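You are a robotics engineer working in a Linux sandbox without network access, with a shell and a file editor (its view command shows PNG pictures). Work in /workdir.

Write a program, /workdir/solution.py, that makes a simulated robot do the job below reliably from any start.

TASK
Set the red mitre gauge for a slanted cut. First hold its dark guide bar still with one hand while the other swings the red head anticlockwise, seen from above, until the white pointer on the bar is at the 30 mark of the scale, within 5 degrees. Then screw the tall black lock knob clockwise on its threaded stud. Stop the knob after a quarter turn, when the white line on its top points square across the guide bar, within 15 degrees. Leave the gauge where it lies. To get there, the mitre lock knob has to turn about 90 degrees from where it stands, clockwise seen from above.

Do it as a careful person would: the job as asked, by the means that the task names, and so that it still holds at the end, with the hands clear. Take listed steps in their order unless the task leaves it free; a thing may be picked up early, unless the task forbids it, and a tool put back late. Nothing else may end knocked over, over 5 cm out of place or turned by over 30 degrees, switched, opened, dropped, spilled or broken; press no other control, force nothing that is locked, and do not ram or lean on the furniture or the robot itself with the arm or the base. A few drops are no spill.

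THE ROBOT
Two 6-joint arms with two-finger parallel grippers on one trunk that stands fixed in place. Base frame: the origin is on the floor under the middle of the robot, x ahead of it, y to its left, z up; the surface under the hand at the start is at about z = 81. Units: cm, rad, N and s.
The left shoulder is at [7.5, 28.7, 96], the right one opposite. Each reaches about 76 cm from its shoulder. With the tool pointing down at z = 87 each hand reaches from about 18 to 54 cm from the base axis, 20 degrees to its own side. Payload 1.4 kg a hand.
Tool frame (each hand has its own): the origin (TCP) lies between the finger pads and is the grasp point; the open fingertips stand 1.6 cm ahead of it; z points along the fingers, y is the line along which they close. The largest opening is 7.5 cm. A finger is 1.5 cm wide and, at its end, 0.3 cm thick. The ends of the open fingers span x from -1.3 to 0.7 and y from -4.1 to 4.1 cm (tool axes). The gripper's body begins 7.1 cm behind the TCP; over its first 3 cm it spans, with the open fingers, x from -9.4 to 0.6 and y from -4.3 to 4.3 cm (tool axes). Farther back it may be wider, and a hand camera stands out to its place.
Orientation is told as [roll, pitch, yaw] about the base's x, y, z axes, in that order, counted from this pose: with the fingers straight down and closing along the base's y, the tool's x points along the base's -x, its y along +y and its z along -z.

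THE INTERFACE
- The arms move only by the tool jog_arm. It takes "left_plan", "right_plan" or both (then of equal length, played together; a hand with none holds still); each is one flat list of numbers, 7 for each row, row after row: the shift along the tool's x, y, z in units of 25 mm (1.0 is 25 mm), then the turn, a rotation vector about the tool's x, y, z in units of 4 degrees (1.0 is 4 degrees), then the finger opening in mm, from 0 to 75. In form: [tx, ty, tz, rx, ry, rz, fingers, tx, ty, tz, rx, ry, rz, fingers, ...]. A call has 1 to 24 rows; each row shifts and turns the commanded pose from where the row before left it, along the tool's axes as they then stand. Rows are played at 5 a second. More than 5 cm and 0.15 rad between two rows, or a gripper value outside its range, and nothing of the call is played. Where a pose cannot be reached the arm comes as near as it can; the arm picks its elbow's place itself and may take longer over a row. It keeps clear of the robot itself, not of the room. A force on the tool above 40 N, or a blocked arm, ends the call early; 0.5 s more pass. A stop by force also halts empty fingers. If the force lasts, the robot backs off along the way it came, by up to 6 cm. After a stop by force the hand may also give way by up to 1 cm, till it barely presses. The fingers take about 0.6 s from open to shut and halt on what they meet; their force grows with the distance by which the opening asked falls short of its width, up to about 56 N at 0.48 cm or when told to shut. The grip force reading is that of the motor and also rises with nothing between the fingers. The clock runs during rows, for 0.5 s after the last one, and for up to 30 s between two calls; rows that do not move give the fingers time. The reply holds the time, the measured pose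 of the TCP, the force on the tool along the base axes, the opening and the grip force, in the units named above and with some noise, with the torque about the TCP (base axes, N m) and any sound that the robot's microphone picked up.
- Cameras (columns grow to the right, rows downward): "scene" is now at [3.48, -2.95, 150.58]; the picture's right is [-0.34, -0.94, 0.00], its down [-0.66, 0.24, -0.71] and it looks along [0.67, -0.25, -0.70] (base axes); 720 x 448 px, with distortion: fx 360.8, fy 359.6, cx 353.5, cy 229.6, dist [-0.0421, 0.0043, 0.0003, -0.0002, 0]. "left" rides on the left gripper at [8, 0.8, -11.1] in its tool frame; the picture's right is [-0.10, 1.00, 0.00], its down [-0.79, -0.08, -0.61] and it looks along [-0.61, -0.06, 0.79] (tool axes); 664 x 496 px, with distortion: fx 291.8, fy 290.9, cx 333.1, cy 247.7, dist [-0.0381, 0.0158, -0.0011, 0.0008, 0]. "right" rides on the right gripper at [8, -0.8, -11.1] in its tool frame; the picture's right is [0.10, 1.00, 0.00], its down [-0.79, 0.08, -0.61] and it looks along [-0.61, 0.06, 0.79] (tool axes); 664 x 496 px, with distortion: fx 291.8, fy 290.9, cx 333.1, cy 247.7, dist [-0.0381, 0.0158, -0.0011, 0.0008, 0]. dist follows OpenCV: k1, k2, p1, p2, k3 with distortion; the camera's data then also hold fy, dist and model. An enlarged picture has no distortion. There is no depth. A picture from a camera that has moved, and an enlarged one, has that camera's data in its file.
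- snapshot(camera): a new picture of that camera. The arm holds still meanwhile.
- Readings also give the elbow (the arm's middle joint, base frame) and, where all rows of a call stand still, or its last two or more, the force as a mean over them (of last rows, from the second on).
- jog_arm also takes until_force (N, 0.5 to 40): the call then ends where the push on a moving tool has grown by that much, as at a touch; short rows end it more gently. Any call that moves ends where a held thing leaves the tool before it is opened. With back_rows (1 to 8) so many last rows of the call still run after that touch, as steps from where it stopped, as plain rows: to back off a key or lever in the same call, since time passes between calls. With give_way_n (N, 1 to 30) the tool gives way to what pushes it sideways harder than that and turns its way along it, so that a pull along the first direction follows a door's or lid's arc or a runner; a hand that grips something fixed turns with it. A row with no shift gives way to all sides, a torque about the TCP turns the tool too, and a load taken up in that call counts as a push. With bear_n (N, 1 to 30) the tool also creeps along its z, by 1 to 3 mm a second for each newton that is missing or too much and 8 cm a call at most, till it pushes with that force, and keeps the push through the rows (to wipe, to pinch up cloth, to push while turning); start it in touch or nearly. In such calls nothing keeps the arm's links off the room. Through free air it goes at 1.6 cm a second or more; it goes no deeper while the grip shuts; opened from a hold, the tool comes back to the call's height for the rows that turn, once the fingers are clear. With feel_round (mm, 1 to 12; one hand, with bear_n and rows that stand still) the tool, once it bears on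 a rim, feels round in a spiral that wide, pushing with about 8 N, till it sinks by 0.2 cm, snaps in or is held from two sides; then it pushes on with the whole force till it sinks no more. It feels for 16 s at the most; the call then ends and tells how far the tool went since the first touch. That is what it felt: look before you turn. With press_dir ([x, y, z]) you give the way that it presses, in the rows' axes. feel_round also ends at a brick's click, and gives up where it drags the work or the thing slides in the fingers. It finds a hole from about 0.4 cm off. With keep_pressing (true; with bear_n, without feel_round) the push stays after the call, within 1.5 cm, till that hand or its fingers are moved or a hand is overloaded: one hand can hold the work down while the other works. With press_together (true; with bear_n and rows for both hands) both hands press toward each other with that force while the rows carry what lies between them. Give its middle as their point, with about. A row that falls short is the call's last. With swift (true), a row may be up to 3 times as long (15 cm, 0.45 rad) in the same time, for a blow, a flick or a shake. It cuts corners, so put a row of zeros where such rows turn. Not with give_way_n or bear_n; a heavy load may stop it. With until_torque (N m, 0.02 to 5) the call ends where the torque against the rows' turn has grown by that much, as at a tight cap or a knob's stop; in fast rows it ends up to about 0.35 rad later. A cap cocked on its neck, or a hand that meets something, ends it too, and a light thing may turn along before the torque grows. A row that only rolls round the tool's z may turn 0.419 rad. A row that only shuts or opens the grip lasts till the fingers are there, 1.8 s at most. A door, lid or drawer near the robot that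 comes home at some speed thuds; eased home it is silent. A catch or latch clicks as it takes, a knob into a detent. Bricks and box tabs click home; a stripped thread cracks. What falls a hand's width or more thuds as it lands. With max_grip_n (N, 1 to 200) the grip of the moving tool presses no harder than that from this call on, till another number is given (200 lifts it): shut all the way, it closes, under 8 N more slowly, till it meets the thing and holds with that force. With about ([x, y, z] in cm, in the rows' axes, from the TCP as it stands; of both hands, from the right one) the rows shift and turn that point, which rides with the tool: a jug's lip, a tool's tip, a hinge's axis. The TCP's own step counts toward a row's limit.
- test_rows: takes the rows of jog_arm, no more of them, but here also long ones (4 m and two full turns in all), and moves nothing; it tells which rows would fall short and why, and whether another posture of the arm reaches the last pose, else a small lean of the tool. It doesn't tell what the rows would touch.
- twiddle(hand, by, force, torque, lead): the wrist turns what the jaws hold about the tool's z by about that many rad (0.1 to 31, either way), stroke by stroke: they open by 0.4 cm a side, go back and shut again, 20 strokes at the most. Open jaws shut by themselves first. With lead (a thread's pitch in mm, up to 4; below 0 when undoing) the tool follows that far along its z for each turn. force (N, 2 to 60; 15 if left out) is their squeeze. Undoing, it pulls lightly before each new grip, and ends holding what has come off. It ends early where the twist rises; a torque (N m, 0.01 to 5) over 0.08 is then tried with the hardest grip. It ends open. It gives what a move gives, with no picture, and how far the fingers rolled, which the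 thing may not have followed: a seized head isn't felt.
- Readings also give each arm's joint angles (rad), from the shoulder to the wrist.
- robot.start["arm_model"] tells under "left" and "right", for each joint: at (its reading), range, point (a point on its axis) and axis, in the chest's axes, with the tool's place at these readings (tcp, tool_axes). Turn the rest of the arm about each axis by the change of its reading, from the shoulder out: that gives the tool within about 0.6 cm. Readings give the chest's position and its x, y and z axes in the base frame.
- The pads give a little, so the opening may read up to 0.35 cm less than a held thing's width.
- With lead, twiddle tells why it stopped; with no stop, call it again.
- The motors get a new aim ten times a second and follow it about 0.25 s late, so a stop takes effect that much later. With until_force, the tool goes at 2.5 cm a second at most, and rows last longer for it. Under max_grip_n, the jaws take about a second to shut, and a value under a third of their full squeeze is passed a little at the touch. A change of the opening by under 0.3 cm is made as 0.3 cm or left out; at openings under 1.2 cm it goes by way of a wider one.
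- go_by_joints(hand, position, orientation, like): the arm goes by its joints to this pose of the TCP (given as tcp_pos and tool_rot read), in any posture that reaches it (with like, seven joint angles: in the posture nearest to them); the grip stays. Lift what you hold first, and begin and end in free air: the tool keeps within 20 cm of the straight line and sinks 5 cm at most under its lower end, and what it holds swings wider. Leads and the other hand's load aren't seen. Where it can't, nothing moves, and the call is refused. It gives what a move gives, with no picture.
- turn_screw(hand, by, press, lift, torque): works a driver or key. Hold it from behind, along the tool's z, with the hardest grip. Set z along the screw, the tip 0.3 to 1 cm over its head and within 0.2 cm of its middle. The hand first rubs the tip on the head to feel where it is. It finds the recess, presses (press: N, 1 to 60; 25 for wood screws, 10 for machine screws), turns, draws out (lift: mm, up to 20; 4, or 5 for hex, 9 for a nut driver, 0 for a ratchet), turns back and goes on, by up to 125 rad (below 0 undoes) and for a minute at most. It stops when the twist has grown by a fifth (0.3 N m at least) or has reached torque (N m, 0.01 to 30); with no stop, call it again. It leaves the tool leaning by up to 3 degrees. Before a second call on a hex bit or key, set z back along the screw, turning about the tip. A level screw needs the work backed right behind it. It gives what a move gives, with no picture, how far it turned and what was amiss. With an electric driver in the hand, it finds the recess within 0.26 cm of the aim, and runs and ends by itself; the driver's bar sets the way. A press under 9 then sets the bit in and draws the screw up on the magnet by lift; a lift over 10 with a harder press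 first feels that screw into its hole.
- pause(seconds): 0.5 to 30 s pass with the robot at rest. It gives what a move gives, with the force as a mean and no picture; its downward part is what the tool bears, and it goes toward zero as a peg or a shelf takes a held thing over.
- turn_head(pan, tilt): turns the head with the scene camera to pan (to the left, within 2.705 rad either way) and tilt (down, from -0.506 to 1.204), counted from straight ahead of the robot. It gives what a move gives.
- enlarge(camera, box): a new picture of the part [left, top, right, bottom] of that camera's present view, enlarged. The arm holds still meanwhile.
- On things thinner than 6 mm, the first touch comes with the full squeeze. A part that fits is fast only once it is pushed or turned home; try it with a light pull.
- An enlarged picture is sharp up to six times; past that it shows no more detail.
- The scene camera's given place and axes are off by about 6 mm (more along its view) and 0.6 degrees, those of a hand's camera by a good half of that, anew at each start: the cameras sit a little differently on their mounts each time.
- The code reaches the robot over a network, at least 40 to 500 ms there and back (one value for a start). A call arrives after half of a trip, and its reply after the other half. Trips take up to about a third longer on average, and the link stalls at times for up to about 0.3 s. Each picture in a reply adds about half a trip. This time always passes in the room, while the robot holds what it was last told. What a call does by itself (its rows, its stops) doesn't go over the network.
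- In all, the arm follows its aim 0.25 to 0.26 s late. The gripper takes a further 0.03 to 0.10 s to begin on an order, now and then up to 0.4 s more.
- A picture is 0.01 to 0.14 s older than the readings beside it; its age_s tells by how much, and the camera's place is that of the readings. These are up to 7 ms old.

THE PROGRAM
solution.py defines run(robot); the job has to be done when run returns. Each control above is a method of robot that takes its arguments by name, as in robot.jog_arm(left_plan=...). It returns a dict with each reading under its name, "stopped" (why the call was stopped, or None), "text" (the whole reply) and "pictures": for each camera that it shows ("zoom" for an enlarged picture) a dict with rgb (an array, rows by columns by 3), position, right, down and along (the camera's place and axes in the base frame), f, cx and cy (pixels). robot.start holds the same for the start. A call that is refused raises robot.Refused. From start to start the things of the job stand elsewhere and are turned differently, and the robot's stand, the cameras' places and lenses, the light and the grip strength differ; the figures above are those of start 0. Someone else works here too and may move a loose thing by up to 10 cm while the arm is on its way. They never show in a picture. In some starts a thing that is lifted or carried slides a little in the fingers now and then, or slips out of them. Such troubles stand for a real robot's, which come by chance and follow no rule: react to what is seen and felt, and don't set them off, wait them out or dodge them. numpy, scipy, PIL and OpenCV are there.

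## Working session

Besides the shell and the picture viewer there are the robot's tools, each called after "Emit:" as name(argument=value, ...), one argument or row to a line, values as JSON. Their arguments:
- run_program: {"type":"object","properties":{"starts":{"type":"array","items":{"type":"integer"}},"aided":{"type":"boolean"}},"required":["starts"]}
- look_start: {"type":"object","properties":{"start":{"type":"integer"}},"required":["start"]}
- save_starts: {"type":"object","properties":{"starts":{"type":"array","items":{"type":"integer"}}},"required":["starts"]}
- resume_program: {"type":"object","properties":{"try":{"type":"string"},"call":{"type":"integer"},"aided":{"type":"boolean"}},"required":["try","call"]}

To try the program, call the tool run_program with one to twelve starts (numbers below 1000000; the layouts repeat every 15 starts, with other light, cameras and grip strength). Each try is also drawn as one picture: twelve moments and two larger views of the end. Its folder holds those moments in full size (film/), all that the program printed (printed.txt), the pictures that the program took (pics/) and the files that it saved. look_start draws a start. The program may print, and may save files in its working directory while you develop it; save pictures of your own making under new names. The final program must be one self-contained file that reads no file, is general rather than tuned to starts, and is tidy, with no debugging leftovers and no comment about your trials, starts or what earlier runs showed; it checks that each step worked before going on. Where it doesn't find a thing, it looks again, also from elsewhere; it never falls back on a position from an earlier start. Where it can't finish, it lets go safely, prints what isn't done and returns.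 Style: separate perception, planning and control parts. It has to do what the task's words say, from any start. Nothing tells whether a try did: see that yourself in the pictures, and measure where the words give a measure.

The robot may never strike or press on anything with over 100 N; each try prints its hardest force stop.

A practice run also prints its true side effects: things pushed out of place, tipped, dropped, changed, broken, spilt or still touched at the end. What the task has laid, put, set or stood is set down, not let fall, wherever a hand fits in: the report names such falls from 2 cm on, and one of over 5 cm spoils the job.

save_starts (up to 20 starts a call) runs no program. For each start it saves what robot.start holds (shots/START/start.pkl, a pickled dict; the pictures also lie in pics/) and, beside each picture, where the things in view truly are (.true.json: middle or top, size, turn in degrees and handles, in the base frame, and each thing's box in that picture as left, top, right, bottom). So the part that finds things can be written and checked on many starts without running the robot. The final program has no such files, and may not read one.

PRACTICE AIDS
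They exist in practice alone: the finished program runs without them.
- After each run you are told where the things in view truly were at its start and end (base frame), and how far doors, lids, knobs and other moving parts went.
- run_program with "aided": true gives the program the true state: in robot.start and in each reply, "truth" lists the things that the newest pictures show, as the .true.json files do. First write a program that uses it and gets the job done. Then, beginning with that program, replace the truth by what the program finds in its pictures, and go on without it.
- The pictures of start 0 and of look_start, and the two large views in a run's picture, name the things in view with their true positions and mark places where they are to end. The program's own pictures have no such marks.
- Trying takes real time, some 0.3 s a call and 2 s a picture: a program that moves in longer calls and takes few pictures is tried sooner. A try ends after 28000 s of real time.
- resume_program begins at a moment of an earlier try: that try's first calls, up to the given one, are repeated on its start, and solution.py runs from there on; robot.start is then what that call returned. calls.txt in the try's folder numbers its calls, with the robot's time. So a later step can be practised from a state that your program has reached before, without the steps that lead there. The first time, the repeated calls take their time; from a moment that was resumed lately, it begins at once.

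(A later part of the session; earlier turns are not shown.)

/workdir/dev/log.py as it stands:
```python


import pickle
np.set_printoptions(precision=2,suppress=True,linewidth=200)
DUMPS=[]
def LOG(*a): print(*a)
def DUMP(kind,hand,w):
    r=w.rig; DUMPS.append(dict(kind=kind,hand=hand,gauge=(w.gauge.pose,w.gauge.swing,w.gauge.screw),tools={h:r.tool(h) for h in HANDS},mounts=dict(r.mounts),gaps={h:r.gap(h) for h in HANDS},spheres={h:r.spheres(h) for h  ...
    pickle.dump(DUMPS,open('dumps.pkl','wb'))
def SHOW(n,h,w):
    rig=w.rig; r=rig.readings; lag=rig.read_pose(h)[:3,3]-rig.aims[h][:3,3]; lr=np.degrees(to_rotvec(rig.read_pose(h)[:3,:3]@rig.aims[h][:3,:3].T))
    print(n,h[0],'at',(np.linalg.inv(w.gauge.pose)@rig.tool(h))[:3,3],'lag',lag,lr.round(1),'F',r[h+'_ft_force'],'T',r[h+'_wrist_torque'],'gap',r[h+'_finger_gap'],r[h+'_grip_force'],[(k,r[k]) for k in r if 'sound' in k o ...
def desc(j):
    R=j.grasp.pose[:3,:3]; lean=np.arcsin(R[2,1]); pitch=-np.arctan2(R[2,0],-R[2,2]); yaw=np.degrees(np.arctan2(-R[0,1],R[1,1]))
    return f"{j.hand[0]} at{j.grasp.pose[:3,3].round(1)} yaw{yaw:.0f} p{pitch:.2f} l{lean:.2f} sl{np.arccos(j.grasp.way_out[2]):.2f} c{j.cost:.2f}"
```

```bash
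cd /workdir && cat build.sh && wc src/*.py dev/log.py && cat src/a_geometry.py src/b_perception.py
```

```text
#!/bin/sh
cd /workdir
for f in src/*.py; do cat $f; printf '\n\n'; done > solution.py; cat dev/log.py >> solution.py
python -c "import solution"
  314  1648 13370 src/a_geometry.py
  394  2655 21221 src/b_perception.py
  252  1617 12262 src/c_planning.py
  390  1914 18747 src/d_control.py
   15    57  1101 dev/log.py
 1365  7891 66701 total
"""Set a mitre gauge to 30 degrees and screw its lock knob a quarter turn.

Parts: geometry (the gauge and the arms), perception, planning, control, and run().
Lengths are in cm and angles in rad. A pose is a 4 x 4 matrix in the base frame.
"""
from dataclasses import dataclass, replace
from itertools import product

import cv2
import numpy as np
from scipy.spatial import KDTree
from scipy.spatial.distance import cdist
from scipy.spatial.transform import Rotation

# ======================================================================================
# Geometry
# ======================================================================================

DEG = np.pi / 180
UP = np.array([0.0, 0.0, 1.0])
HANDS = ("left", "right")
FINGERS_DOWN = np.diag([-1.0, 1.0, -1.0])
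BENCH_Z = 81.0


def other(hand):
    return "right" if hand == "left" else "left"


def turn(axis, angle):
    """The rotation matrix for an angle about a unit axis."""
    x, y, z = axis
    skew = np.array([[0, -z, y], [z, 0, -x], [-y, x, 0]])
    return np.eye(3) + np.sin(angle) * skew + (1 - np.cos(angle)) * skew @ skew


def from_rotvec(vector):
    angle = np.linalg.norm(vector)
    return turn(np.asarray(vector) / angle, angle) if angle > 1e-12 else np.eye(3)


def to_rotvec(matrix):
    return Rotation.from_matrix(matrix).as_rotvec()


def pose_of(rotation=None, position=(0.0, 0.0, 0.0)):
    pose = np.eye(4)
    if rotation is not None:
        pose[:3, :3] = rotation
    pose[:3, 3] = position
    return pose


def about(centre, rotation):
    """The motion that turns everything about a point."""
    return pose_of(rotation, centre - rotation @ centre)


def shifted(pose, shift):
    return pose_of(pose[:3, :3], pose[:3, 3] + shift)


def place(pose, points):
    return np.asarray(points, float) @ pose[:3, :3].T + pose[:3, 3]


def wrap(angle):
    return (angle + np.pi) % (2 * np.pi) - np.pi


def unit(vectors):
    return vectors / np.maximum(np.linalg.norm(vectors, axis=-1, keepdims=True), 1e-9)


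def cross(a, b):
    return np.array([a[1] * b[2] - a[2] * b[1], a[2] * b[0] - a[0] * b[2], a[0] * b[1] - a[1] * b[0]])


def angle_about(axis, a, b):
    """The turn about a unit axis that brings a round to b."""
    return np.arctan2(axis @ cross(a, b), a @ b - (a @ axis) * (b @ axis))


# ---- The gauge. Its frame lies on the bench under the pivot, x along the bar's long end.

BENCH, RED, METAL, BAR, BLACK, WHITE = range(6)
BAR_WIDTH, BAR_HEIGHT, BAR_ENDS = 1.9, 0.9, (-14.0, 16.0)
DISC_RADIUS, DISC_TOP = 9.0, 1.7
UPRIGHT_BACK, UPRIGHT_TOP = -0.5, 5.5
FENCE_BACK, FENCE_FRONT, FENCE_TOP = 0.8, 2.6, 5.8
KNOB_AT, KNOB_RADIUS, KNOB_WIDTH, KNOB_TOP = np.array([-5.5, 0.0, 0.0]), 1.47, 2.7, 9.0


class Prism:
    """An upright convex solid on the bar, the head or the knob."""

    def __init__(self, part, outline, low, high, colour, side_colour=None):
        self.part, self.low, self.high = part, low, high
        self.outline = np.array(outline, float)
        sides = np.roll(self.outline, -1, 0) - self.outline
        outward = unit(np.c_[sides[:, 1], -sides[:, 0]])
        self.normals = np.vstack([UP, -UP, np.c_[outward, np.zeros(len(outward))]])
        self.offsets = np.r_[high, -low, (outward * self.outline).sum(1)]
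        side_colour = colour if side_colour is None else side_colour
        self.colours = np.array([colour] + [side_colour] * (len(outward) + 1))

    def edges(self):
        for a, b in zip(self.outline, np.roll(self.outline, -1, 0)):
            yield np.r_[a, self.high], np.r_[b, self.high]
            yield np.r_[a, self.low], np.r_[b, self.low]
            if self.high - self.low > 2:
                yield np.r_[a, self.low], np.r_[a, self.high]


def rectangle(x0, x1, y0, y1):
    return [(x0, y0), (x1, y0), (x1, y1), (x0, y1)]


def arc(radius, first, last, count):
    angles = np.linspace(first, last, count) * DEG
    return radius * np.c_[np.cos(angles), np.sin(angles)]


SOLIDS = [
    Prism("bar", rectangle(*BAR_ENDS, -BAR_WIDTH / 2, BAR_WIDTH / 2), 0, BAR_HEIGHT, BAR, BLACK),
    Prism("bar", rectangle(-14.0, -12.2, -3, 3), 0, 0.25, METAL, BENCH),
    Prism("head", arc(DISC_RADIUS, 90, 270, 25), 1.0, DISC_TOP, RED),
    Prism("head", rectangle(UPRIGHT_BACK, FENCE_BACK, -9, 9), 1.0, UPRIGHT_TOP, RED),
    Prism("head", rectangle(FENCE_BACK, FENCE_FRONT, -20, 16.7), 1.0, FENCE_TOP, METAL),
    Prism("head", rectangle(FENCE_BACK, FENCE_FRONT, 16.7, 20.3), 1.0, FENCE_TOP, BLACK),
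    Prism("knob", arc(KNOB_RADIUS, 0, 315, 8), 6.2, KNOB_TOP - 0.3, BLACK),
    Prism("knob", arc(0.8, 0, 315, 8), 1.9, 6.2, BLACK),
    Prism("knob", arc(1.1, 0, 315, 8), DISC_TOP, 1.9, METAL),
]
FENCE_KNOBS = [Prism("head", rectangle(-2.8, UPRIGHT_BACK, y - 1.1, y + 1.1), 2.7, 4.9, BLACK)
               for y in (-3.6, 3.6)]
WHITE_LINES = [("head", np.r_[a, DISC_TOP], np.r_[b, DISC_TOP])
               for a, b in zip(arc(8.25, 135, 225, 7), arc(8.85, 135, 225, 7))]
WHITE_LINES += [("bar", np.array([-10.4, 0, BAR_HEIGHT]), np.array([-9.5, 0, BAR_HEIGHT])),
                ("knob", np.array([-1.15, 0, KNOB_TOP]), np.array([-0.1, 0, KNOB_TOP]))]


@dataclass(frozen=True)
class Gauge:
    """The bar's pose, the head's swing (anticlockwise) and the knob's turn (clockwise)."""
    pose: np.ndarray
    swing: float = 0.0
    screw: float = 0.0

    def frame(self, part):
        if part == "head":
            return self.pose @ pose_of(turn(UP, self.swing))
        if part == "knob":
            return self.pose @ pose_of(turn(UP, -self.screw), KNOB_AT)
        return self.pose

    @property
    def pivot(self):
        return self.pose[:3, 3]

    @property
    def yaw(self):
        return np.arctan2(self.pose[1, 0], self.pose[0, 0])

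    def moved(self, motion):
        return replace(self, pose=motion @ self.pose)

    def distance(self, points):
        """How far each point is from the gauge, a little short near corners."""
        nearest = np.full(len(points), np.inf)
        for solid in SOLIDS + FENCE_KNOBS:
            local = place(np.linalg.inv(self.frame(solid.part)), points)
            beyond = local @ solid.normals.T - solid.offsets
            upward, sideways = beyond[:, :2].max(1), beyond[:, 2:].max(1)
            corner = (upward > 0) & (sideways > 0)
            gap = np.where(corner, np.hypot(upward, sideways), np.maximum(upward, sideways))
            nearest = np.minimum(nearest, gap)
        return nearest


# ---- The arms, with spheres (x, y, z, radius) for their bulk.

TIP_AHEAD = 1.6
FULL_OPENING = 7.5


def finger_spheres():
    """One finger in the tool frame, its pad on the plane y = 0."""
    spheres = []
    for z, radius, back in [(1.3, 0.3, -0.7), (0.6, 0.35, -1.3), (-0.2, 0.45, -1.9),
                            (-1.1, 0.6, -2.7), (-2.2, 0.85, -3.8), (-3.5, 1.3, -5.8),
                            (-5.2, 1.7, -9.5)]:
        count = int(np.ceil((0.7 - back - 2 * radius) / (1.3 * radius))) + 1
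        spheres += [(x, radius, z, radius) for x in np.linspace(0.7 - radius, back + radius, count)]
    return np.array(spheres)


FINGER = finger_spheres()
GRIPPER_BODY = np.array(
    [(x, y, -7.8, 2.0) for x in (-7.6, -4.4, -1.2) for y in (-2.9, 0, 2.9)]
    + [(-4.4, 0, z, 3.2) for z in (-11, -14, -17)])
CAMERA_BODY = np.array([(x, 0, -13, 1.0) for x in (0, 2, 4, 6)] + [(8.8, 0, -12.2, 2.2)])


def hand_spheres(tool, opening, camera=True):
    finger = FINGER + [0, opening / 2, 0, 0]
    local = np.vstack([finger, finger * [1, -1, 1, 1], GRIPPER_BODY] + [CAMERA_BODY] * camera)
    return np.c_[place(tool, local[:, :3]), local[:, 3]]


class Arm:
    """The kinematics of one arm, from the model that the robot gives."""
    MOVING = [0, 1, 3, 4, 5, 6]

    def __init__(self, start, hand):
        model = start["arm_model"][hand]
        chest = pose_of(np.array(start["chest axes"]).T, start["chest position"])
        self.home = np.array(model["at"])[self.MOVING]
        self.limits = np.array(model["range"])[self.MOVING]
        self.points = place(chest, model["point"])[self.MOVING]
        self.axes = unit((np.array(model["axis"]) @ chest[:3, :3].T)[self.MOVING])
        tool_axes = Rotation.from_matrix(np.array(model["tool_axes"]).T).as_matrix()
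        self.tool = chest @ pose_of(tool_axes, model["tcp"])
        self.bent = angle_about(self.axes[2], *np.diff(self.points[1:4], axis=0))

    def forward(self, joints):
        """The tool's pose, and a point and the axis of each joint."""
        rotation, shift = np.eye(3), np.zeros(3)
        points, axes = np.empty((6, 3)), np.empty((6, 3))
        for k in range(6):
            points[k], axes[k] = rotation @ self.points[k] + shift, rotation @ self.axes[k]
            rotation = rotation @ turn(self.axes[k], joints[k] - self.home[k])
            shift = points[k] - rotation @ self.points[k]
        return pose_of(rotation, shift) @ self.tool, points, axes

    def inverse(self, goal):
        """The joint angles that reach a pose, in their ranges or not, or None. The first joint
        swings the plane that the next three pitch in; the last two axes cross at the wrist."""
        base, shoulder, elbow, hinge = self.points[:4]
        swing_axis, pitch_axis, _, _, swivel_axis, roll_axis = self.axes
        wrist = self.points[5] + roll_axis * (roll_axis @ (self.points[4] - self.points[5]))
        motion = goal @ np.linalg.inv(self.tool)
        swing = angle_about(swing_axis, wrist - base, place(motion, wrist) - base)
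        motion = about(base, turn(swing_axis, -swing)) @ motion
        pointing = motion[:3, :3] @ roll_axis
        at_home = angle_about(swivel_axis, pitch_axis, roll_axis)
        swivel = np.sign(at_home) * np.arccos(np.clip(pitch_axis @ pointing, -1, 1)) - at_home
        pitch = angle_about(pitch_axis, turn(swivel_axis, swivel) @ roll_axis, pointing)
        left_over = (turn(pitch_axis, pitch) @ turn(swivel_axis, swivel)).T @ motion[:3, :3]
        roll = angle_about(roll_axis, swivel_axis, left_over @ swivel_axis)
        span = place(motion, wrist) - turn(pitch_axis, pitch) @ (wrist - hinge) - shoulder
        upper, fore = elbow - shoulder, hinge - elbow
        cosine = ((span @ span - upper @ upper - fore @ fore)
                  / (2 * np.linalg.norm(upper) * np.linalg.norm(fore)))
        if abs(cosine) > 0.999:
            return None
        bend = np.sign(self.bent) * np.arccos(cosine) - self.bent
        lift = angle_about(pitch_axis, upper + turn(pitch_axis, bend) @ fore, span)
        return wrap(self.home + [swing, lift, bend, pitch - lift - bend, swivel, roll])

    def slack(self, joints):
        """How far the joint nearest to its end is from it. A nearly straight elbow counts too."""
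        bent = abs(self.bent + joints[2] - self.home[2])
        return min((joints - self.limits[:, 0]).min(), (self.limits[:, 1] - joints).min(), bent - 0.4)

    def link_spheres(self, joints):
        _, points, axes = self.forward(joints)
        shoulder, elbow, wrist, swivel = points[1:5]
        motor = swivel + 2.5 * unit(swivel - points[5] - axes[5] * (axes[5] @ (swivel - points[5])))
        centres = np.vstack([np.linspace(shoulder, elbow, 5), np.linspace(elbow, wrist, 6)[1:],
                             swivel, motor])
        return np.c_[centres, [4.5] * 4 + [6.5, 6.5, 5.5, 4.5, 4.5, 4.5, 3.8, 3.8]]


class TrueArm:
    """An arm with what is known of its errors: an offset on each joint's reading and a shift,
    kept by a Kalman filter that the hand's camera feeds."""

    def __init__(self, start, hand):
        self.model = Arm(start, hand)
        self.offsets, self.shift = np.zeros(6), np.zeros(3)
        self.covariance = np.diag(np.r_[np.array([1.2, 2, 3, 4, 3, 4]) * DEG, 1, 1, 1] ** 2)
        self.last_seen = self.model.home

    def tool(self, joints):
        return shifted(self.model.forward(joints + self.offsets)[0], self.shift)

    def reach(self, goal, slack=0.0):
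        """The joint readings at which the tool truly has this pose, or None."""
        joints = self.model.inverse(shifted(goal, -self.shift))
        if joints is None or self.model.slack(joints - self.offsets) < slack:
            return None
        return joints - self.offsets

    def spheres(self, joints, opening):
        links = self.model.link_spheres(joints + self.offsets) + np.r_[self.shift, 0]
        return np.vstack([hand_spheres(self.tool(joints), opening), links])

    def learn(self, joints, seen, noise):
        """Take in a pose at which the tool was seen, with the covariance of that sighting."""
        travel = min(np.linalg.norm(joints - self.last_seen), 1.5)
        self.covariance += np.diag(np.r_[[0.15 * DEG + 0.5 * DEG * travel] * 6,
                                         [0.15 + 0.15 * travel] * 3] ** 2)
        self.last_seen = joints
        tool, points, axes = self.model.forward(joints + self.offsets)
        slope = np.block([[np.cross(axes, tool[:3, 3] - points).T, np.eye(3)],
                          [axes.T, np.zeros((3, 3))]])
        miss = np.r_[seen[:3, 3] - tool[:3, 3] - self.shift, to_rotvec(seen[:3, :3] @ tool[:3, :3].T)]
        gain = self.covariance @ slope.T @ np.linalg.inv(slope @ self.covariance @ slope.T + noise)
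        change = gain @ miss
        self.offsets, self.shift = self.offsets + change[:6], self.shift + change[6:]
        self.covariance = (np.eye(9) - gain @ slope) @ self.covariance


# ======================================================================================
# Perception
# ======================================================================================

def camera_pose(picture):
    axes = np.array([picture["right"], picture["down"], picture["along"]], float).T
    return pose_of(Rotation.from_matrix(axes).as_matrix(), picture["position"])


class View:
    """A picture with its camera, and the part of it that the robot may hide."""

    def __init__(self, picture, camera=None):
        camera = camera_pose(picture) if camera is None else camera
        self.centre, self.axes = camera[:3, 3], camera[:3, :3].T
        self.focal = np.array([picture["f"], picture.get("fy", picture["f"])], float)
        self.middle = np.array([picture["cx"], picture["cy"]], float)
        self.lens = np.array(picture.get("dist", np.zeros(5)), float)
        rgb = cv2.GaussianBlur(np.asarray(picture["rgb"], np.float32), (0, 0), 0.8)
        red, green, blue = cv2.split(rgb)
        self.light = np.log(rgb.mean(2) + 12)
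        self.redness = (red - green - 0.5 * np.maximum(green - blue, 0)) / (red + green + 20)
        self.blueness = (blue - red) / (blue + red + 20)
        self.size = np.array(self.light.shape[::-1])
< truncated lines 350-453 >
....1 * across)
    reach_ahead, ahead = first_hit(gauge, view.centre, points + 0.1 * across)
    covered = (1 - np.minimum(reach_behind, reach_ahead)) * np.linalg.norm(sight, axis=1) > 0.4
    good = (~covered & view.shows(pixels) & (view.depth(points) > 3) & (behind >= 0) & (ahead >= 0)
            & (OUTLINE.is_line | (behind != ahead)))
    behind[OUTLINE.is_line] = ahead[OUTLINE.is_line] = WHITE
    scale = view.focal[0] / view.depth(points)
    return every[good], pixels[good], normals[good], behind[good], ahead[good], scale[good]


def match_edges(view, pixels, normals, behind, ahead, scale, radius):
    """Search along each normal for the expected edge: its offset in pixels and its strength."""
    span = np.maximum(radius * scale, 3.0)
    offsets = span[:, None] * np.linspace(-1, 1, 25)
    centres = pixels[:, None] + offsets[..., None] * normals[:, None]
    is_line = behind == WHITE
    half = np.where(is_line, np.maximum(0.16 * scale, 2.0), np.maximum(span / 9, 1.3))
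    step = (half[:, None] * normals)[:, None]
    side = (0.13 * scale[:, None] * np.c_[normals[:, 1], -normals[:, 0]])[:, None]

    def smooth(image, at):
        return sum(view.read(image, at + k * side) for k in (-1, 0, 1)) / 3

    def rise(image):
        return smooth(image, centres + step) - smooth(image, centres - step)

    lighter = rise(view.light)
    response = np.zeros_like(offsets)
    red = (behind == RED) | (ahead == RED)
    rank = np.sign(BRIGHTNESS_RANK[np.minimum(ahead, BLACK)]
                   - BRIGHTNESS_RANK[np.minimum(behind, BLACK)])
    response[red] = (rise(view.redness) * np.where(ahead == RED, 1, -1)[:, None] / 0.12)[red]
    plain = ~red & (rank != 0)
    response[plain] = (lighter * rank[:, None] / 0.35)[plain]
    faint = ~red & (rank == 0)
    bluer = rise(view.blueness) * np.where(ahead == BAR, 1, -1)[:, None]
    response[faint] = (bluer / 0.09 + np.abs(lighter) / 0.7)[faint]
    ridge = view.read(view.light, centres) - np.maximum(view.read(view.light, centres + step),
                                                        view.read(view.light, centres - step))
    response[is_line] = ridge[is_line] / 0.15
    response *= view.shows(centres)
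    best = (response * np.exp(-0.7 * (offsets / span[:, None]) ** 2)).argmax(1).clip(1, 23)
    rows = np.arange(len(best))
    before, peak, after = (response[rows, best + k] for k in (-1, 0, 1))
    fraction = 0.5 * (before - after) / np.minimum(before - 2 * peak + after, -1e-6)
    return offsets[rows, best] + fraction.clip(-1, 1) * span / 12, peak


@dataclass(frozen=True)
class Fit:
    """A gauge fitted to a picture."""
    gauge: Gauge
    matched: int            # edge points that lie where the model has them
    share: float            # their share of those that should show
    on_bar: int             # those of them that are on the bar
    covariance: np.ndarray  # of the shift, the turn and the swing


def refine(view, gauge, centre, spread, radii=(1.2, 0.9, 0.6, 0.4, 0.3, 0.2, 0.15), first=None):
    """Fit the gauge's edges to the picture. The unknowns are a shift, a turn about centre and
    the swing; spread tells how far each may lie from the given gauge."""
    def varied(change):
        motion = shifted(about(centre, from_rotvec(change[3:6])), change[:3])
        return replace(gauge.moved(motion), swing=gauge.swing + change[6])

    change = np.zeros(7) if first is None else np.array(first, float)
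    prior = np.diag(1 / np.asarray(spread, float) ** 2)
    for radius in radii:
        chosen, pixels, normals, behind, ahead, scale = visible_edges(view, varied(change))
        if len(chosen) < 15:
            return None
        offset, strength = match_edges(view, pixels, normals, behind, ahead, scale, radius)
        slope = np.stack([((view.project(OUTLINE.placed(varied(change + 1e-4 * step), chosen))
                            - pixels) * normals).sum(1) / 1e-4 for step in np.eye(7)], 1)
        trust = np.clip(strength - 0.2, 0, 1) / (0.06 * scale + 0.8) ** 2 / 2
        update = np.zeros(7)
        for tolerance in (0.6, 0.4, 0.3, 0.25, 0.25):
            miss = offset - slope @ update
            weight = trust / (1 + (miss / np.maximum(tolerance * radius * scale, 0.7)) ** 2) ** 2
            information = slope.T @ (weight[:, None] * slope) + prior
            update = np.linalg.solve(information, slope.T @ (weight * offset) - prior @ change)
        change = change + update
    found = (np.abs(offset - slope @ update) < np.maximum(0.08 * scale, 1.3)) & (strength > 0.35)
    return Fit(varied(change), int(found.sum()), found.mean(),
               int((found & (OUTLINE.parts[chosen] == "bar")).sum()), np.linalg.inv(information))


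def surface_points():
    """Spots on the head that are red, that are bright, and that lie just off the red."""
    def level(outline, height):
        return np.c_[outline, np.full(len(outline), height)]

    def row(x, first, last, count):
        return np.c_[np.full(count, x), np.linspace(first, last, count)]

    red = np.vstack([level(arc(8.2, 100, 260, 22), DISC_TOP), level(arc(6.8, 105, 255, 14), DISC_TOP),
                     level(row(0.0, -8.3, 8.3, 22), UPRIGHT_TOP)])
    bright = level(row(1.7, -18, 16, 40), FENCE_TOP)
    off = np.vstack([level(arc(10.2, 95, 265, 22), 1.3), level(row(1.9, -9, 9, 12), FENCE_TOP),
                     level(row(-0.2, 10, 12, 4), UPRIGHT_TOP), level(row(-0.2, -12, -10, 4), UPRIGHT_TOP)])
    return red, bright, off


def rough_head(view, pivot, reach, yaws):
    """Try the head at places round a pivot and at these yaws: the best score, pivot and yaw."""
    red, bright, off = surface_points()
    is_red = np.clip((view.redness - 0.1) / 0.08, 0, 1) * 2 - 1
    is_bright = np.clip((view.light - np.median(view.light) - 0.15) / 0.45, 0, 1) * (is_red < 0) * 2 - 1
    steps = np.arange(-reach, reach + 0.01, 0.6)
    pivots = pivot + np.array([(x, y, 0) for x in steps for y in steps])
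    best = (-np.inf, pivot, 0.0)
    for yaw in yaws:
        score = 0
        for spots, image, worth in ((red, is_red, 0.5), (bright, is_bright, 0.25), (off, -is_red, 0.25)):
            pixels = view.project(pivots[:, None] + spots @ turn(UP, yaw).T)
            score = score + worth * (view.read(image.astype(np.float32), pixels) * view.shows(pixels)).mean(1)
        if score.max() > best[0]:
            best = (score.max(), pivots[score.argmax()], yaw)
    return best


def search_heads(view):
    """Places and yaws of red things that look like the head, the likeliest first."""
    mask = cv2.morphologyEx((view.redness > 0.15).astype(np.uint8), cv2.MORPH_CLOSE, np.ones((5, 5)))
    _, _, stats, middles = cv2.connectedComponentsWithStats(mask)
    found = []
    for k in 1 + np.argsort(-stats[1:, cv2.CC_STAT_AREA])[:10]:
        spot = view.on_level(middles[k], BENCH_Z + 2.5)
        area = stats[k, cv2.CC_STAT_AREA] * (view.depth(spot) / view.focal[0]) ** 2
        if area > 12 and np.hypot(*spot[:2]) < 110:
            found.append(rough_head(view, np.r_[spot[:2], BENCH_Z], 7.2, np.arange(0, 360, 6) * DEG))
    return sorted((head for head in found if head[0] > 0.35), key=lambda head: -head[0])


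def read_knob(view, gauge):
    """The knob's turn from the white line on its top, or None where that doesn't show."""
    top = place(gauge.pose, KNOB_AT + KNOB_TOP * UP)
    rim = top + np.c_[arc(1.3, 0, 315, 8), np.zeros(8)]
    if not view.shows(view.project(rim)).all():
        return None
    turns = np.arange(-180, 180, 2) * DEG
    outward = np.c_[-np.cos(turns), np.sin(turns), 0 * turns] @ gauge.pose[:3, :3].T
    sideways = np.cross(outward, UP)
    stations = np.linspace(0.15, 1.05, 9)
    lines = top + outward[:, None] * stations[:, None]
    shifts = np.array(list(product(np.linspace(-0.3, 0.3, 11), np.linspace(-0.3, 0.3, 11), [0])))
    middle, left, right = (view.read(view.light, view.project(shifts[:, None, None] + lines + k * sideways[:, None]))
                           for k in (0, 0.28, -0.28))
    contrast = middle - np.maximum(left, right)
    score = 0.6 * contrast.mean(2) + 0.4 * contrast.min(2) - 0.5 * (shifts ** 2).sum(1, keepdims=True)
    shift, best = np.unravel_index(score.argmax(), score.shape)
    others = np.abs(wrap(turns - turns[best])) > 45 * DEG
    if score.max() < 0.15 or score[:, others].max() > 0.7 * score.max():
        return None
    across = np.linspace(-0.3, 0.3, 21)
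    band = shifts[shift] + lines[best][:, None] + across[:, None] * sideways[best]
    profiles = np.exp(view.read(view.light, view.project(band)))
    weights = np.maximum(profiles - profiles.mean(1, keepdims=True), 1e-6)
    return turns[best] + np.polyfit(stations, weights @ across / weights.sum(1), 1)[0]


def best_fit(fits, least_share):
    fit = max(filter(None, fits), key=lambda fit: fit.matched, default=None)
    if fit and fit.share <= least_share: LOG('rejected', fit.matched, fit.share)
    return fit if fit and fit.share > least_share else None


def read_gauge(view, pivot, heading):
    """The whole gauge from a close view of the head camera and the head's rough place, or None."""
    fit = best_fit([refine(view, Gauge(pose_of(turn(UP, heading - swing), pivot), swing), pivot,
                           [5, 5, 0.8, 0.01, 0.01, 0.3, 0.3]) for swing in np.arange(0, 46, 5) * DEG], 0.6)
    screw = read_knob(view, fit.gauge) if fit and fit.on_bar > 50 else None
    LOG('survey', fit and (fit.gauge.pivot, np.degrees([fit.gauge.yaw, fit.gauge.swing]), fit.matched, fit.on_bar, round(fit.share, 2)), screw and np.degrees(screw))
    if screw is None:
        return None
    return Gauge(pose_of(turn(UP, fit.gauge.yaw), fit.gauge.pivot), fit.gauge.swing, screw)


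def locate(view, gauge, centre, roughly):
    """Fit a gauge of known swing whose place is known roughly or well. None if it isn't there."""
    if not roughly:
        spread = [0.5, 0.5, 0.5, 0.02, 0.02, 0.03, 0.01]
        return best_fit([refine(view, gauge, centre, spread, (0.6, 0.4, 0.3, 0.2, 0.15))], 0.55)
    heading = gauge.yaw + gauge.swing
    _, pivot, yaw = rough_head(view, gauge.pivot, 3.6, heading + np.arange(-8, 9, 2) * DEG)
    shift = pivot + turn(UP, yaw - heading) @ (centre - gauge.pivot) - centre
    return best_fit([refine(view, gauge, centre, [2, 2, 2, 0.08, 0.08, 0.1, 0.01], first=first)
                     for first in (None, np.r_[shift, 0, 0, yaw - heading, 0])], 0.55)


def read_swing(view, gauge, centre, doubt):
    """Fit a gauge whose place is known to about doubt and whose swing is known roughly.
    None if the view tells little."""
    spread = np.r_[doubt * np.array([1, 1, 0.6, 0.02, 0.02, 0.05]), 0.2]
    fit = best_fit([refine(view, replace(gauge, swing=gauge.swing + more), centre, spread)
                    for more in np.array([-10, -5, 0, 5]) * DEG], 0.6)
    return fit if fit and fit.matched > 50 and fit.covariance[6, 6] < (1.5 * DEG) ** 2 else None


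def has_moved(view, gauge):
    """Whether the head camera shows the gauge gone from its place. Not so if it shows too little."""
    if len(visible_edges(view, gauge)[0]) < 120:
        LOG('moved? too little')
        return False
    fit = locate(view, gauge, gauge.pivot, roughly=False)
    LOG('moved?', fit and (fit.gauge.pivot - gauge.pivot, np.degrees(wrap(fit.gauge.yaw - gauge.yaw)).round(1), fit.matched, round(fit.share, 2)))
    return fit is None or np.linalg.norm((fit.gauge.pivot - gauge.pivot)[:2]) > 0.8


# The edges of a fully open finger that its camera sees, in the tool frame.
FINGER_EDGES = [((0.88, 3.75, 1.3), (0.52, 4.57, -1.16), 14), ((0.52, 4.57, -1.16), (0.59, 5.42, -3.41), 14),
                ((0.59, 5.42, -3.41), (0.65, 6.0, -4.98), 6), ((-0.29, 3.67, 1.48), (-4.51, 3.93, -3.02), 24),
                ((0.79, 3.91, -0.87), (0.87, 4.1, -5.52), 10), ((0.87, 4.1, -5.52), (-1.54, 4.16, -5.47), 8)]


def true_mount(pictures, mount):
    """A hand camera's pose in the tool frame, corrected by where the open fingers show."""
    points = np.vstack([np.linspace(a, b, 2 * n + 1)[1::2] for a, b, n in FINGER_EDGES])
    ahead = points + np.vstack([[0.01 * np.subtract(b, a)] * n for a, b, n in FINGER_EDGES])
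    points, ahead = (np.vstack([side, side * [1, -1, 1]]) for side in (points, ahead))
    views = [View(picture, mount) for picture in pictures]
    along = unit(views[0].project(ahead) - views[0].project(points))
    normal = 1.2 * np.c_[-along[:, 1], along[:, 0]]

    def rise(image, pixels):
        return sum(View.read(image, pixels + normal + k * along)
                   - View.read(image, pixels - normal + k * along) for k in (-2, 0, 2)) / 3

    shift = np.zeros(3)
    for half, count in ((1.2, 17), (0.2, 11)):
        shifts = shift + np.array(list(product(np.linspace(-half, half, count), repeat=3)))
        pixels = views[0].project(points - shifts[:, None])
        edge = np.array([np.hypot(rise(view.light, pixels) / 0.12, rise(view.blueness, pixels) / 0.035)
                         for view in views])
        shift = shifts[((edge / (1 + edge)).mean((0, 2)) - 0.02 * (shifts ** 2).sum(1)).argmax()]
    return shifted(mount, shift)


def find_clutter(view, gauge):
    """Points that fill the other things on the bench. Wide, pale things are boards that lie flat.
    The rest is taken as tall as the picture allows, and may overhang toward the camera."""
    grid = np.meshgrid(np.arange(28, 92, 2), np.arange(-70, 71, 2), gauge.pivot[2] + np.arange(14), indexing="ij")
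    columns = np.stack(grid, -1)
    pixels = view.project(columns)
    light, redness, blueness = (cv2.medianBlur(image, 5) - np.median(view.read(image, pixels[:, :, 0]))
                                for image in (view.light, view.redness, view.blueness))
    unlike = (light > 0.5) | (light < -0.7) | (np.abs(redness) > 0.045) | (np.abs(blueness) > 0.09)
    covered = cv2.morphologyEx(unlike.astype(np.uint8), cv2.MORPH_OPEN, np.ones((3, 3)))
    covered = cv2.morphologyEx(covered, cv2.MORPH_CLOSE, np.ones((7, 7))) | view.hidden
    off_bench = view.read(covered, pixels[:, :, 0], cv2.INTER_NEAREST).mean(1) > 0.75
    bulky = cv2.morphologyEx(covered, cv2.MORPH_OPEN, np.ones((13, 13)))
    covered &= cv2.dilate(bulky, np.ones((21, 21)))
    for solid in SOLIDS:
        corners = place(gauge.frame(solid.part), [end for edge in solid.edges() for end in edge])
        hull = cv2.convexHull(view.project(corners).astype(np.int32))
        cv2.fillConvexPoly(covered, hull, 0)
        cv2.polylines(covered, [hull], True, 0, 9)
    pale = ((light > 0.6) & (view.hidden == 0)).astype(np.uint8)
    boards = cv2.dilate(cv2.erode(pale, np.ones((25, 25))), np.ones((45, 45)))
    filled = view.read(covered, pixels, cv2.INTER_NEAREST) > 0
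    filled[:, :, 4:] &= view.read(boards, pixels[:, :, 4:], cv2.INTER_NEAREST) == 0
    filled = np.logical_and.accumulate(filled, 2)
    filled[off_bench] = filled[:, :, 0] = False
    tall = columns[:, :, 7:][filled[:, :, 7:]]
    return np.vstack([columns[filled], tall + 2.5 * unit((view.centre - tall) * [1, 1, 0])])
```

```bash
cd /workdir && cat src/c_planning.py
```

```text
# ======================================================================================
# Planning
# ======================================================================================

HOVER = 8.0          # how far back from its place on the gauge a hand starts and ends
ARM_GAP = 1.2        # the least room between the two arms
JOINT_SLACK = 0.1    # the least way that a joint keeps from its ends
LAST_RESORT = 7.0    # the added cost of a grasp that is used only where no other will do
PITCHES = np.arange(-3, 10) * 0.15


@dataclass(frozen=True)
class Setting:
    """An angle of the gauge that has to be set, and in how many strokes that may be done."""
    part: str
    angle: str
    goal: float
    tolerance: float
    strokes: tuple

    def error(self, gauge):
        return wrap(self.goal - getattr(gauge, self.angle))

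    def is_met(self, gauge, share=0.9):
        return abs(self.error(gauge)) < share * self.tolerance


SWUNG = Setting("head", "swing", 30 * DEG, 5 * DEG, (1, 2))
LOCKED = Setting("knob", "screw", 90 * DEG, 15 * DEG, (1, 2, 3))
UNLOCKED = replace(LOCKED, goal=0.0)


@dataclass(frozen=True, eq=False)
class Grasp:
    """A hand's place on a part of the gauge and its way there, told in that part's frame."""
    part: str
    pose: np.ndarray
    way_out: np.ndarray
    cost: float
    width: float = 0.0       # of what the fingers pinch; they stay shut where this is 0
    stand_off: float = 0.0   # how far along x from its place the hand comes down

    @property
    def opening(self):
        return self.width + 2.7 if self.width else 0.0

    def backed(self, back):
        return shifted(self.pose, [self.stand_off, 0, 0] + back * self.way_out)

    def on(self, gauge):
        return gauge.frame(self.part) @ self.pose

    def off(self, gauge, back):
        return gauge.frame(self.part) @ self.backed(back)

    def way(self, gauge, first, last):
        return [self.off(gauge, back) for back in np.linspace(first, last, 4)[1:]]

    def is_like(self, grasp):
        return self.part == grasp.part and np.linalg.norm((self.pose - grasp.pose)[:3, :3]) < 0.45


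def tool_axes(yaw, lean, pitch):
    """Fingers that point down but for a lean along their closing line and a pitch about it."""
    return turn(UP, yaw) @ turn([1, 0, 0], lean) @ turn([0, 1, 0], -pitch) @ FINGERS_DOWN


def tool_over(spot, rotation, opening):
    """The pose that has the fingers' pads over a spot and their lowest point level with it."""
    fingers = hand_spheres(pose_of(rotation), opening)[:2 * len(FINGER)]
    x, y, _ = rotation @ [0, 0, TIP_AHEAD - (0.8 if opening else 0.3)]
    return pose_of(rotation, np.subtract(spot, [x, y, (fingers[:, 2] - fingers[:, 3]).min()]))


def pinches(part, spot, yaws, leans, width):
    """Pinches may pitch freely about the line that they close along, but lean little."""
    for yaw, lean, pitch in product(yaws, leans, PITCHES):
        pose = tool_over(spot, tool_axes(yaw, lean, pitch), width)
        for slant in (0, pitch) if pitch > 0.4 else (0,):
            cost = pitch ** 2 + 25 * lean ** 2 + 0.2 * slant
            yield Grasp(part, pose, -tool_axes(yaw, lean, slant)[:, 2], cost, width)


def presses(x):
    """Shut fingers that bear on the top of the bar."""
    for yaw, lean, pitch in product(np.arange(0, 360, 30) * DEG, (-0.3, 0, 0.3), (0, 0.3, 0.6)):
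        pose = tool_over((x, 0, BAR_HEIGHT), tool_axes(yaw, lean, pitch), 0)
        yield Grasp("bar", pose, UP, LAST_RESORT + pitch ** 2 + 2 * lean ** 2)


def pushes(face, top, along, way, toll):
    """Shut fingers against the head's upright face at x = face, pushing along x or against it."""
    yaws, leans = np.arange(0, 360, 20) * DEG, np.arange(-2, 3) * 0.2
    for yaw, lean, pitch in product(yaws, leans, PITCHES[1:-2]):
        rotation = tool_axes(yaw, lean, pitch)
        overhang = max(-way * rotation[0, 2], 0)
        if overhang > 0.65:
            continue
        pose = tool_over((0, along, 3.2), rotation, 0)
        x, y, z, radius = hand_spheres(pose, 0)[:2 * len(FINGER)].T
        bulge = radius ** 2 - np.maximum(z - top, 0) ** 2
        forward = np.where(bulge > 0, way * x + np.sqrt(np.abs(bulge)), -np.inf)
        touching = forward > forward.max() - 0.25
        pose[:2, 3] += face - way * forward.max(), along - y[touching].mean()
        for slant in (0, 1) if pitch > 0.4 else (0,):
            cost = toll + pitch ** 2 + 2 * lean ** 2 + 3 * overhang ** 2 + 0.1 * slant
            yield Grasp("head", pose, -rotation[:, 2] if slant else UP, cost, stand_off=-1.4 * way)


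def grasps_on(part, sense=1):
    """The head is pushed on its red upright, failing that on the fence that it carries.
    The knob is pinched by two flats. The bar is pinched, failing that pressed down."""
    if part == "head":
        return [*pushes(UPRIGHT_BACK, UPRIGHT_TOP, -7.7 * sense, 1, 0),
                *pushes(FENCE_FRONT, FENCE_TOP, 13 * sense, -1, LAST_RESORT)]
    if part == "knob":
        flats = np.arange(22.5, 360, 45) * DEG
        return [*pinches(part, (0, 0, 6.7), flats, np.arange(-2, 3) * 0.1, KNOB_WIDTH)]
    return [grasp for x in (14.3, 12.5, 10.5, 8.5) for grasp in (
        *pinches(part, (x, 0, 0), (0, np.pi), np.arange(-3, 4) * 0.1, BAR_WIDTH), *presses(x))]


def room_between(spheres, others):
    return (cdist(spheres[:, :3], others[:, :3]) - spheres[:, 3:] - others[:, 3]).min()


def between(start, end, share):
    return replace(start, swing=start.swing + share * (end.swing - start.swing),
                   screw=start.screw + share * (end.screw - start.screw))


@dataclass(frozen=True, eq=False)
class Job:
    """One hand's share of a step: its grasp, and the room that it takes up."""
    hand: str
    grasp: Grasp
    spheres: np.ndarray
    cost: float


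class Planner:
    """Finds grasps, places to look from and paths, clear of the bench and what is on it."""

    def __init__(self, arms, clutter, failed):
        self.arms, self.failed = arms, failed
        self.clutter = KDTree(np.vstack([clutter, [0, 0, 0]]))

    def room_to_clutter(self, spheres):
        return (self.clutter.query(spheres[:, :3], distance_upper_bound=15)[0] - spheres[:, 3]).min() - 1

    def room(self, spheres, gauge, other_arm):
        return min((gauge.distance(spheres[:, :3]) - spheres[:, 3]).min(),
                   (spheres[:, 2] - spheres[:, 3]).min() - gauge.pivot[2],
                   self.room_to_clutter(spheres), room_between(spheres, other_arm))

    def job(self, hand, grasp, start, end):
        """Check a grasp on the way in, through the stroke and on the way out. None if it won't do."""
        arm = self.arms[hand]
        ends = (start,) if grasp.part == "bar" else (start, end)
        stages = [(gauge, back) for back in (0, HOVER, HOVER / 2, 1.5) for gauge in ends]
        if grasp.part != "bar":
            stages += [(between(start, end, share), None) for share in (0.5, 1.1)]
        postures = []
        for gauge, back in stages:
            postures.append(arm.reach(grasp.on(gauge) if back is None else grasp.off(gauge, back), JOINT_SLACK))
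            if postures[-1] is None:
                return None
        passed, tightest = [], np.inf
        for (gauge, back), joints in zip(stages, postures):
            spheres = arm.spheres(joints, grasp.opening)
            room = gauge.distance(spheres[:, :3]) - spheres[:, 3]
            bulk = spheres[:, 3] > 1.2
            above = spheres[bulk, 2] - spheres[bulk, 3] - gauge.pivot[2]
            tightest = min(tightest, room[bulk].min() + 0.5 * (back is None), above.min())
            touches = back is None or (back == 0 and not grasp.width and not grasp.stand_off)
            if tightest < 1.0 or (room.min() < 0.6 and not touches):
                return None
            passed.append(spheres)
        tightest = min(tightest, self.room_to_clutter(np.vstack(passed)) - 1)
        if tightest < 0:
            return None
        slack = min(arm.model.slack(joints) for joints in postures)
        cost = grasp.cost + 20 * max(0.35 - slack, 0) ** 2 + 0.4 * max(3 - tightest, 0) ** 2
        cost += 1.5 * sum(job.hand == hand and job.grasp.is_like(grasp) for job in self.failed)
        return Job(hand, grasp, passed[0] if grasp.part == "bar" else np.vstack(passed), cost)

    def jobs(self, hand, grasps, start, end):
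        found = (self.job(hand, grasp, start, end) for grasp in grasps)
        return sorted(filter(None, found), key=lambda job: job.cost)

    def step(self, setting, start):
        """The best next stroke for a setting: the state of the gauge after it, the job of the
        hand that holds the bar, and the job of the hand that turns. None if there is none."""
        best, least = None, np.inf
        grasps = grasps_on(setting.part, np.sign(setting.error(start)))
        holds = {hand: self.jobs(hand, grasps_on("bar"), start, start) for hand in HANDS}
        for strokes, holder in product(setting.strokes, HANDS):
            toll = 2.0 * (strokes - 1)
            if toll >= least or not holds[holder]:
                continue
            end = replace(start, **{setting.angle: getattr(start, setting.angle) + setting.error(start) / strokes})
            hopeful = [grasp for grasp in grasps if toll + grasp.cost < least]
            for hold, work in product(holds[holder], self.jobs(other(holder), hopeful, start, end)):
                if toll + hold.cost + work.cost < least:
                    room = room_between(hold.spheres, work.spheres)
                    crowding = 0.15 * max(6 - room, 0) ** 2 + 2 * max(3 - room, 0) ** 2
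                    cost = toll + hold.cost + work.cost + crowding
                    if room > ARM_GAP and cost < least:
                        best, least = (end, hold, work), cost
        return best

    def lookout(self, job, gauge, mount, other_arm):
        """Joint angles near a job's start from which the hand's camera sees much of the gauge."""
        arm, hover = self.arms[job.hand], job.grasp.off(gauge, HOVER)
        points = OUTLINE.placed(gauge, np.arange(len(OUTLINE.points)))
        points = points[np.linalg.norm(points - gauge.pivot, axis=1) < 14]
        best, best_worth = None, -np.inf
        for tilt, *shift in product((0, 0.3, 0.6), range(-12, 13, 4), range(-12, 13, 4), (0, 4, 8)):
            pose = shifted(hover @ pose_of(turn([0, 1, 0], tilt)), shift)
            camera = pose @ mount
            x, y, z = place(np.linalg.inv(camera), points).T
            in_picture = (z > 6) & (np.abs(x) < 1.05 * z) & (np.abs(y) < 0.8 * z)
            past_fingers = (y < 0) | (np.abs(x) > 0.75 * z)
            steepness = np.clip(unit(camera[:3, 3] - points)[:, 2] / 0.7, 0, 1)
            worth = (in_picture * past_fingers * steepness).mean() - 0.02 * np.linalg.norm(shift) - 0.3 * tilt
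            joints = arm.reach(pose, JOINT_SLACK) if worth > best_worth else None
            if joints is not None and self.room(arm.spheres(joints, FULL_OPENING), gauge, other_arm) > 4:
                best, best_worth = joints, worth
        return arm.reach(hover) if best is None else best

    def path(self, hand, start, goal, opening, gauge, other_arm):
        """Joint angles that lead from start to goal with room all round, or None."""
        arm = self.arms[hand]

        def room_at(joints):
            return self.room(arm.spheres(joints, opening), gauge, other_arm)

        def is_clear(a, b):
            count = int(np.abs(b - a).max() / 0.05) + 2
            return all(room_at(joints) > min(4, room_a - 0.3 + 3 * np.abs(joints - start).max(),
                                             room_b - 0.3 + 3 * np.abs(joints - goal).max())
                       for joints in np.linspace(a, b, count))

        room_a, room_b = room_at(start), room_at(goal)
        if is_clear(start, goal):
            return [goal]
        draw = np.random.default_rng(0)
        vias = start + draw.uniform(0, 1, (400, 6)) * (goal - start) + draw.normal(0, 0.25, (400, 6))
        for via in sorted(vias, key=lambda q: np.linalg.norm(q - start) + np.linalg.norm(goal - q)):
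            if arm.model.slack(via) > JOINT_SLACK and room_at(via) > 4 and is_clear(via, goal) and is_clear(start, via):
                return [via, goal]
        return None
```

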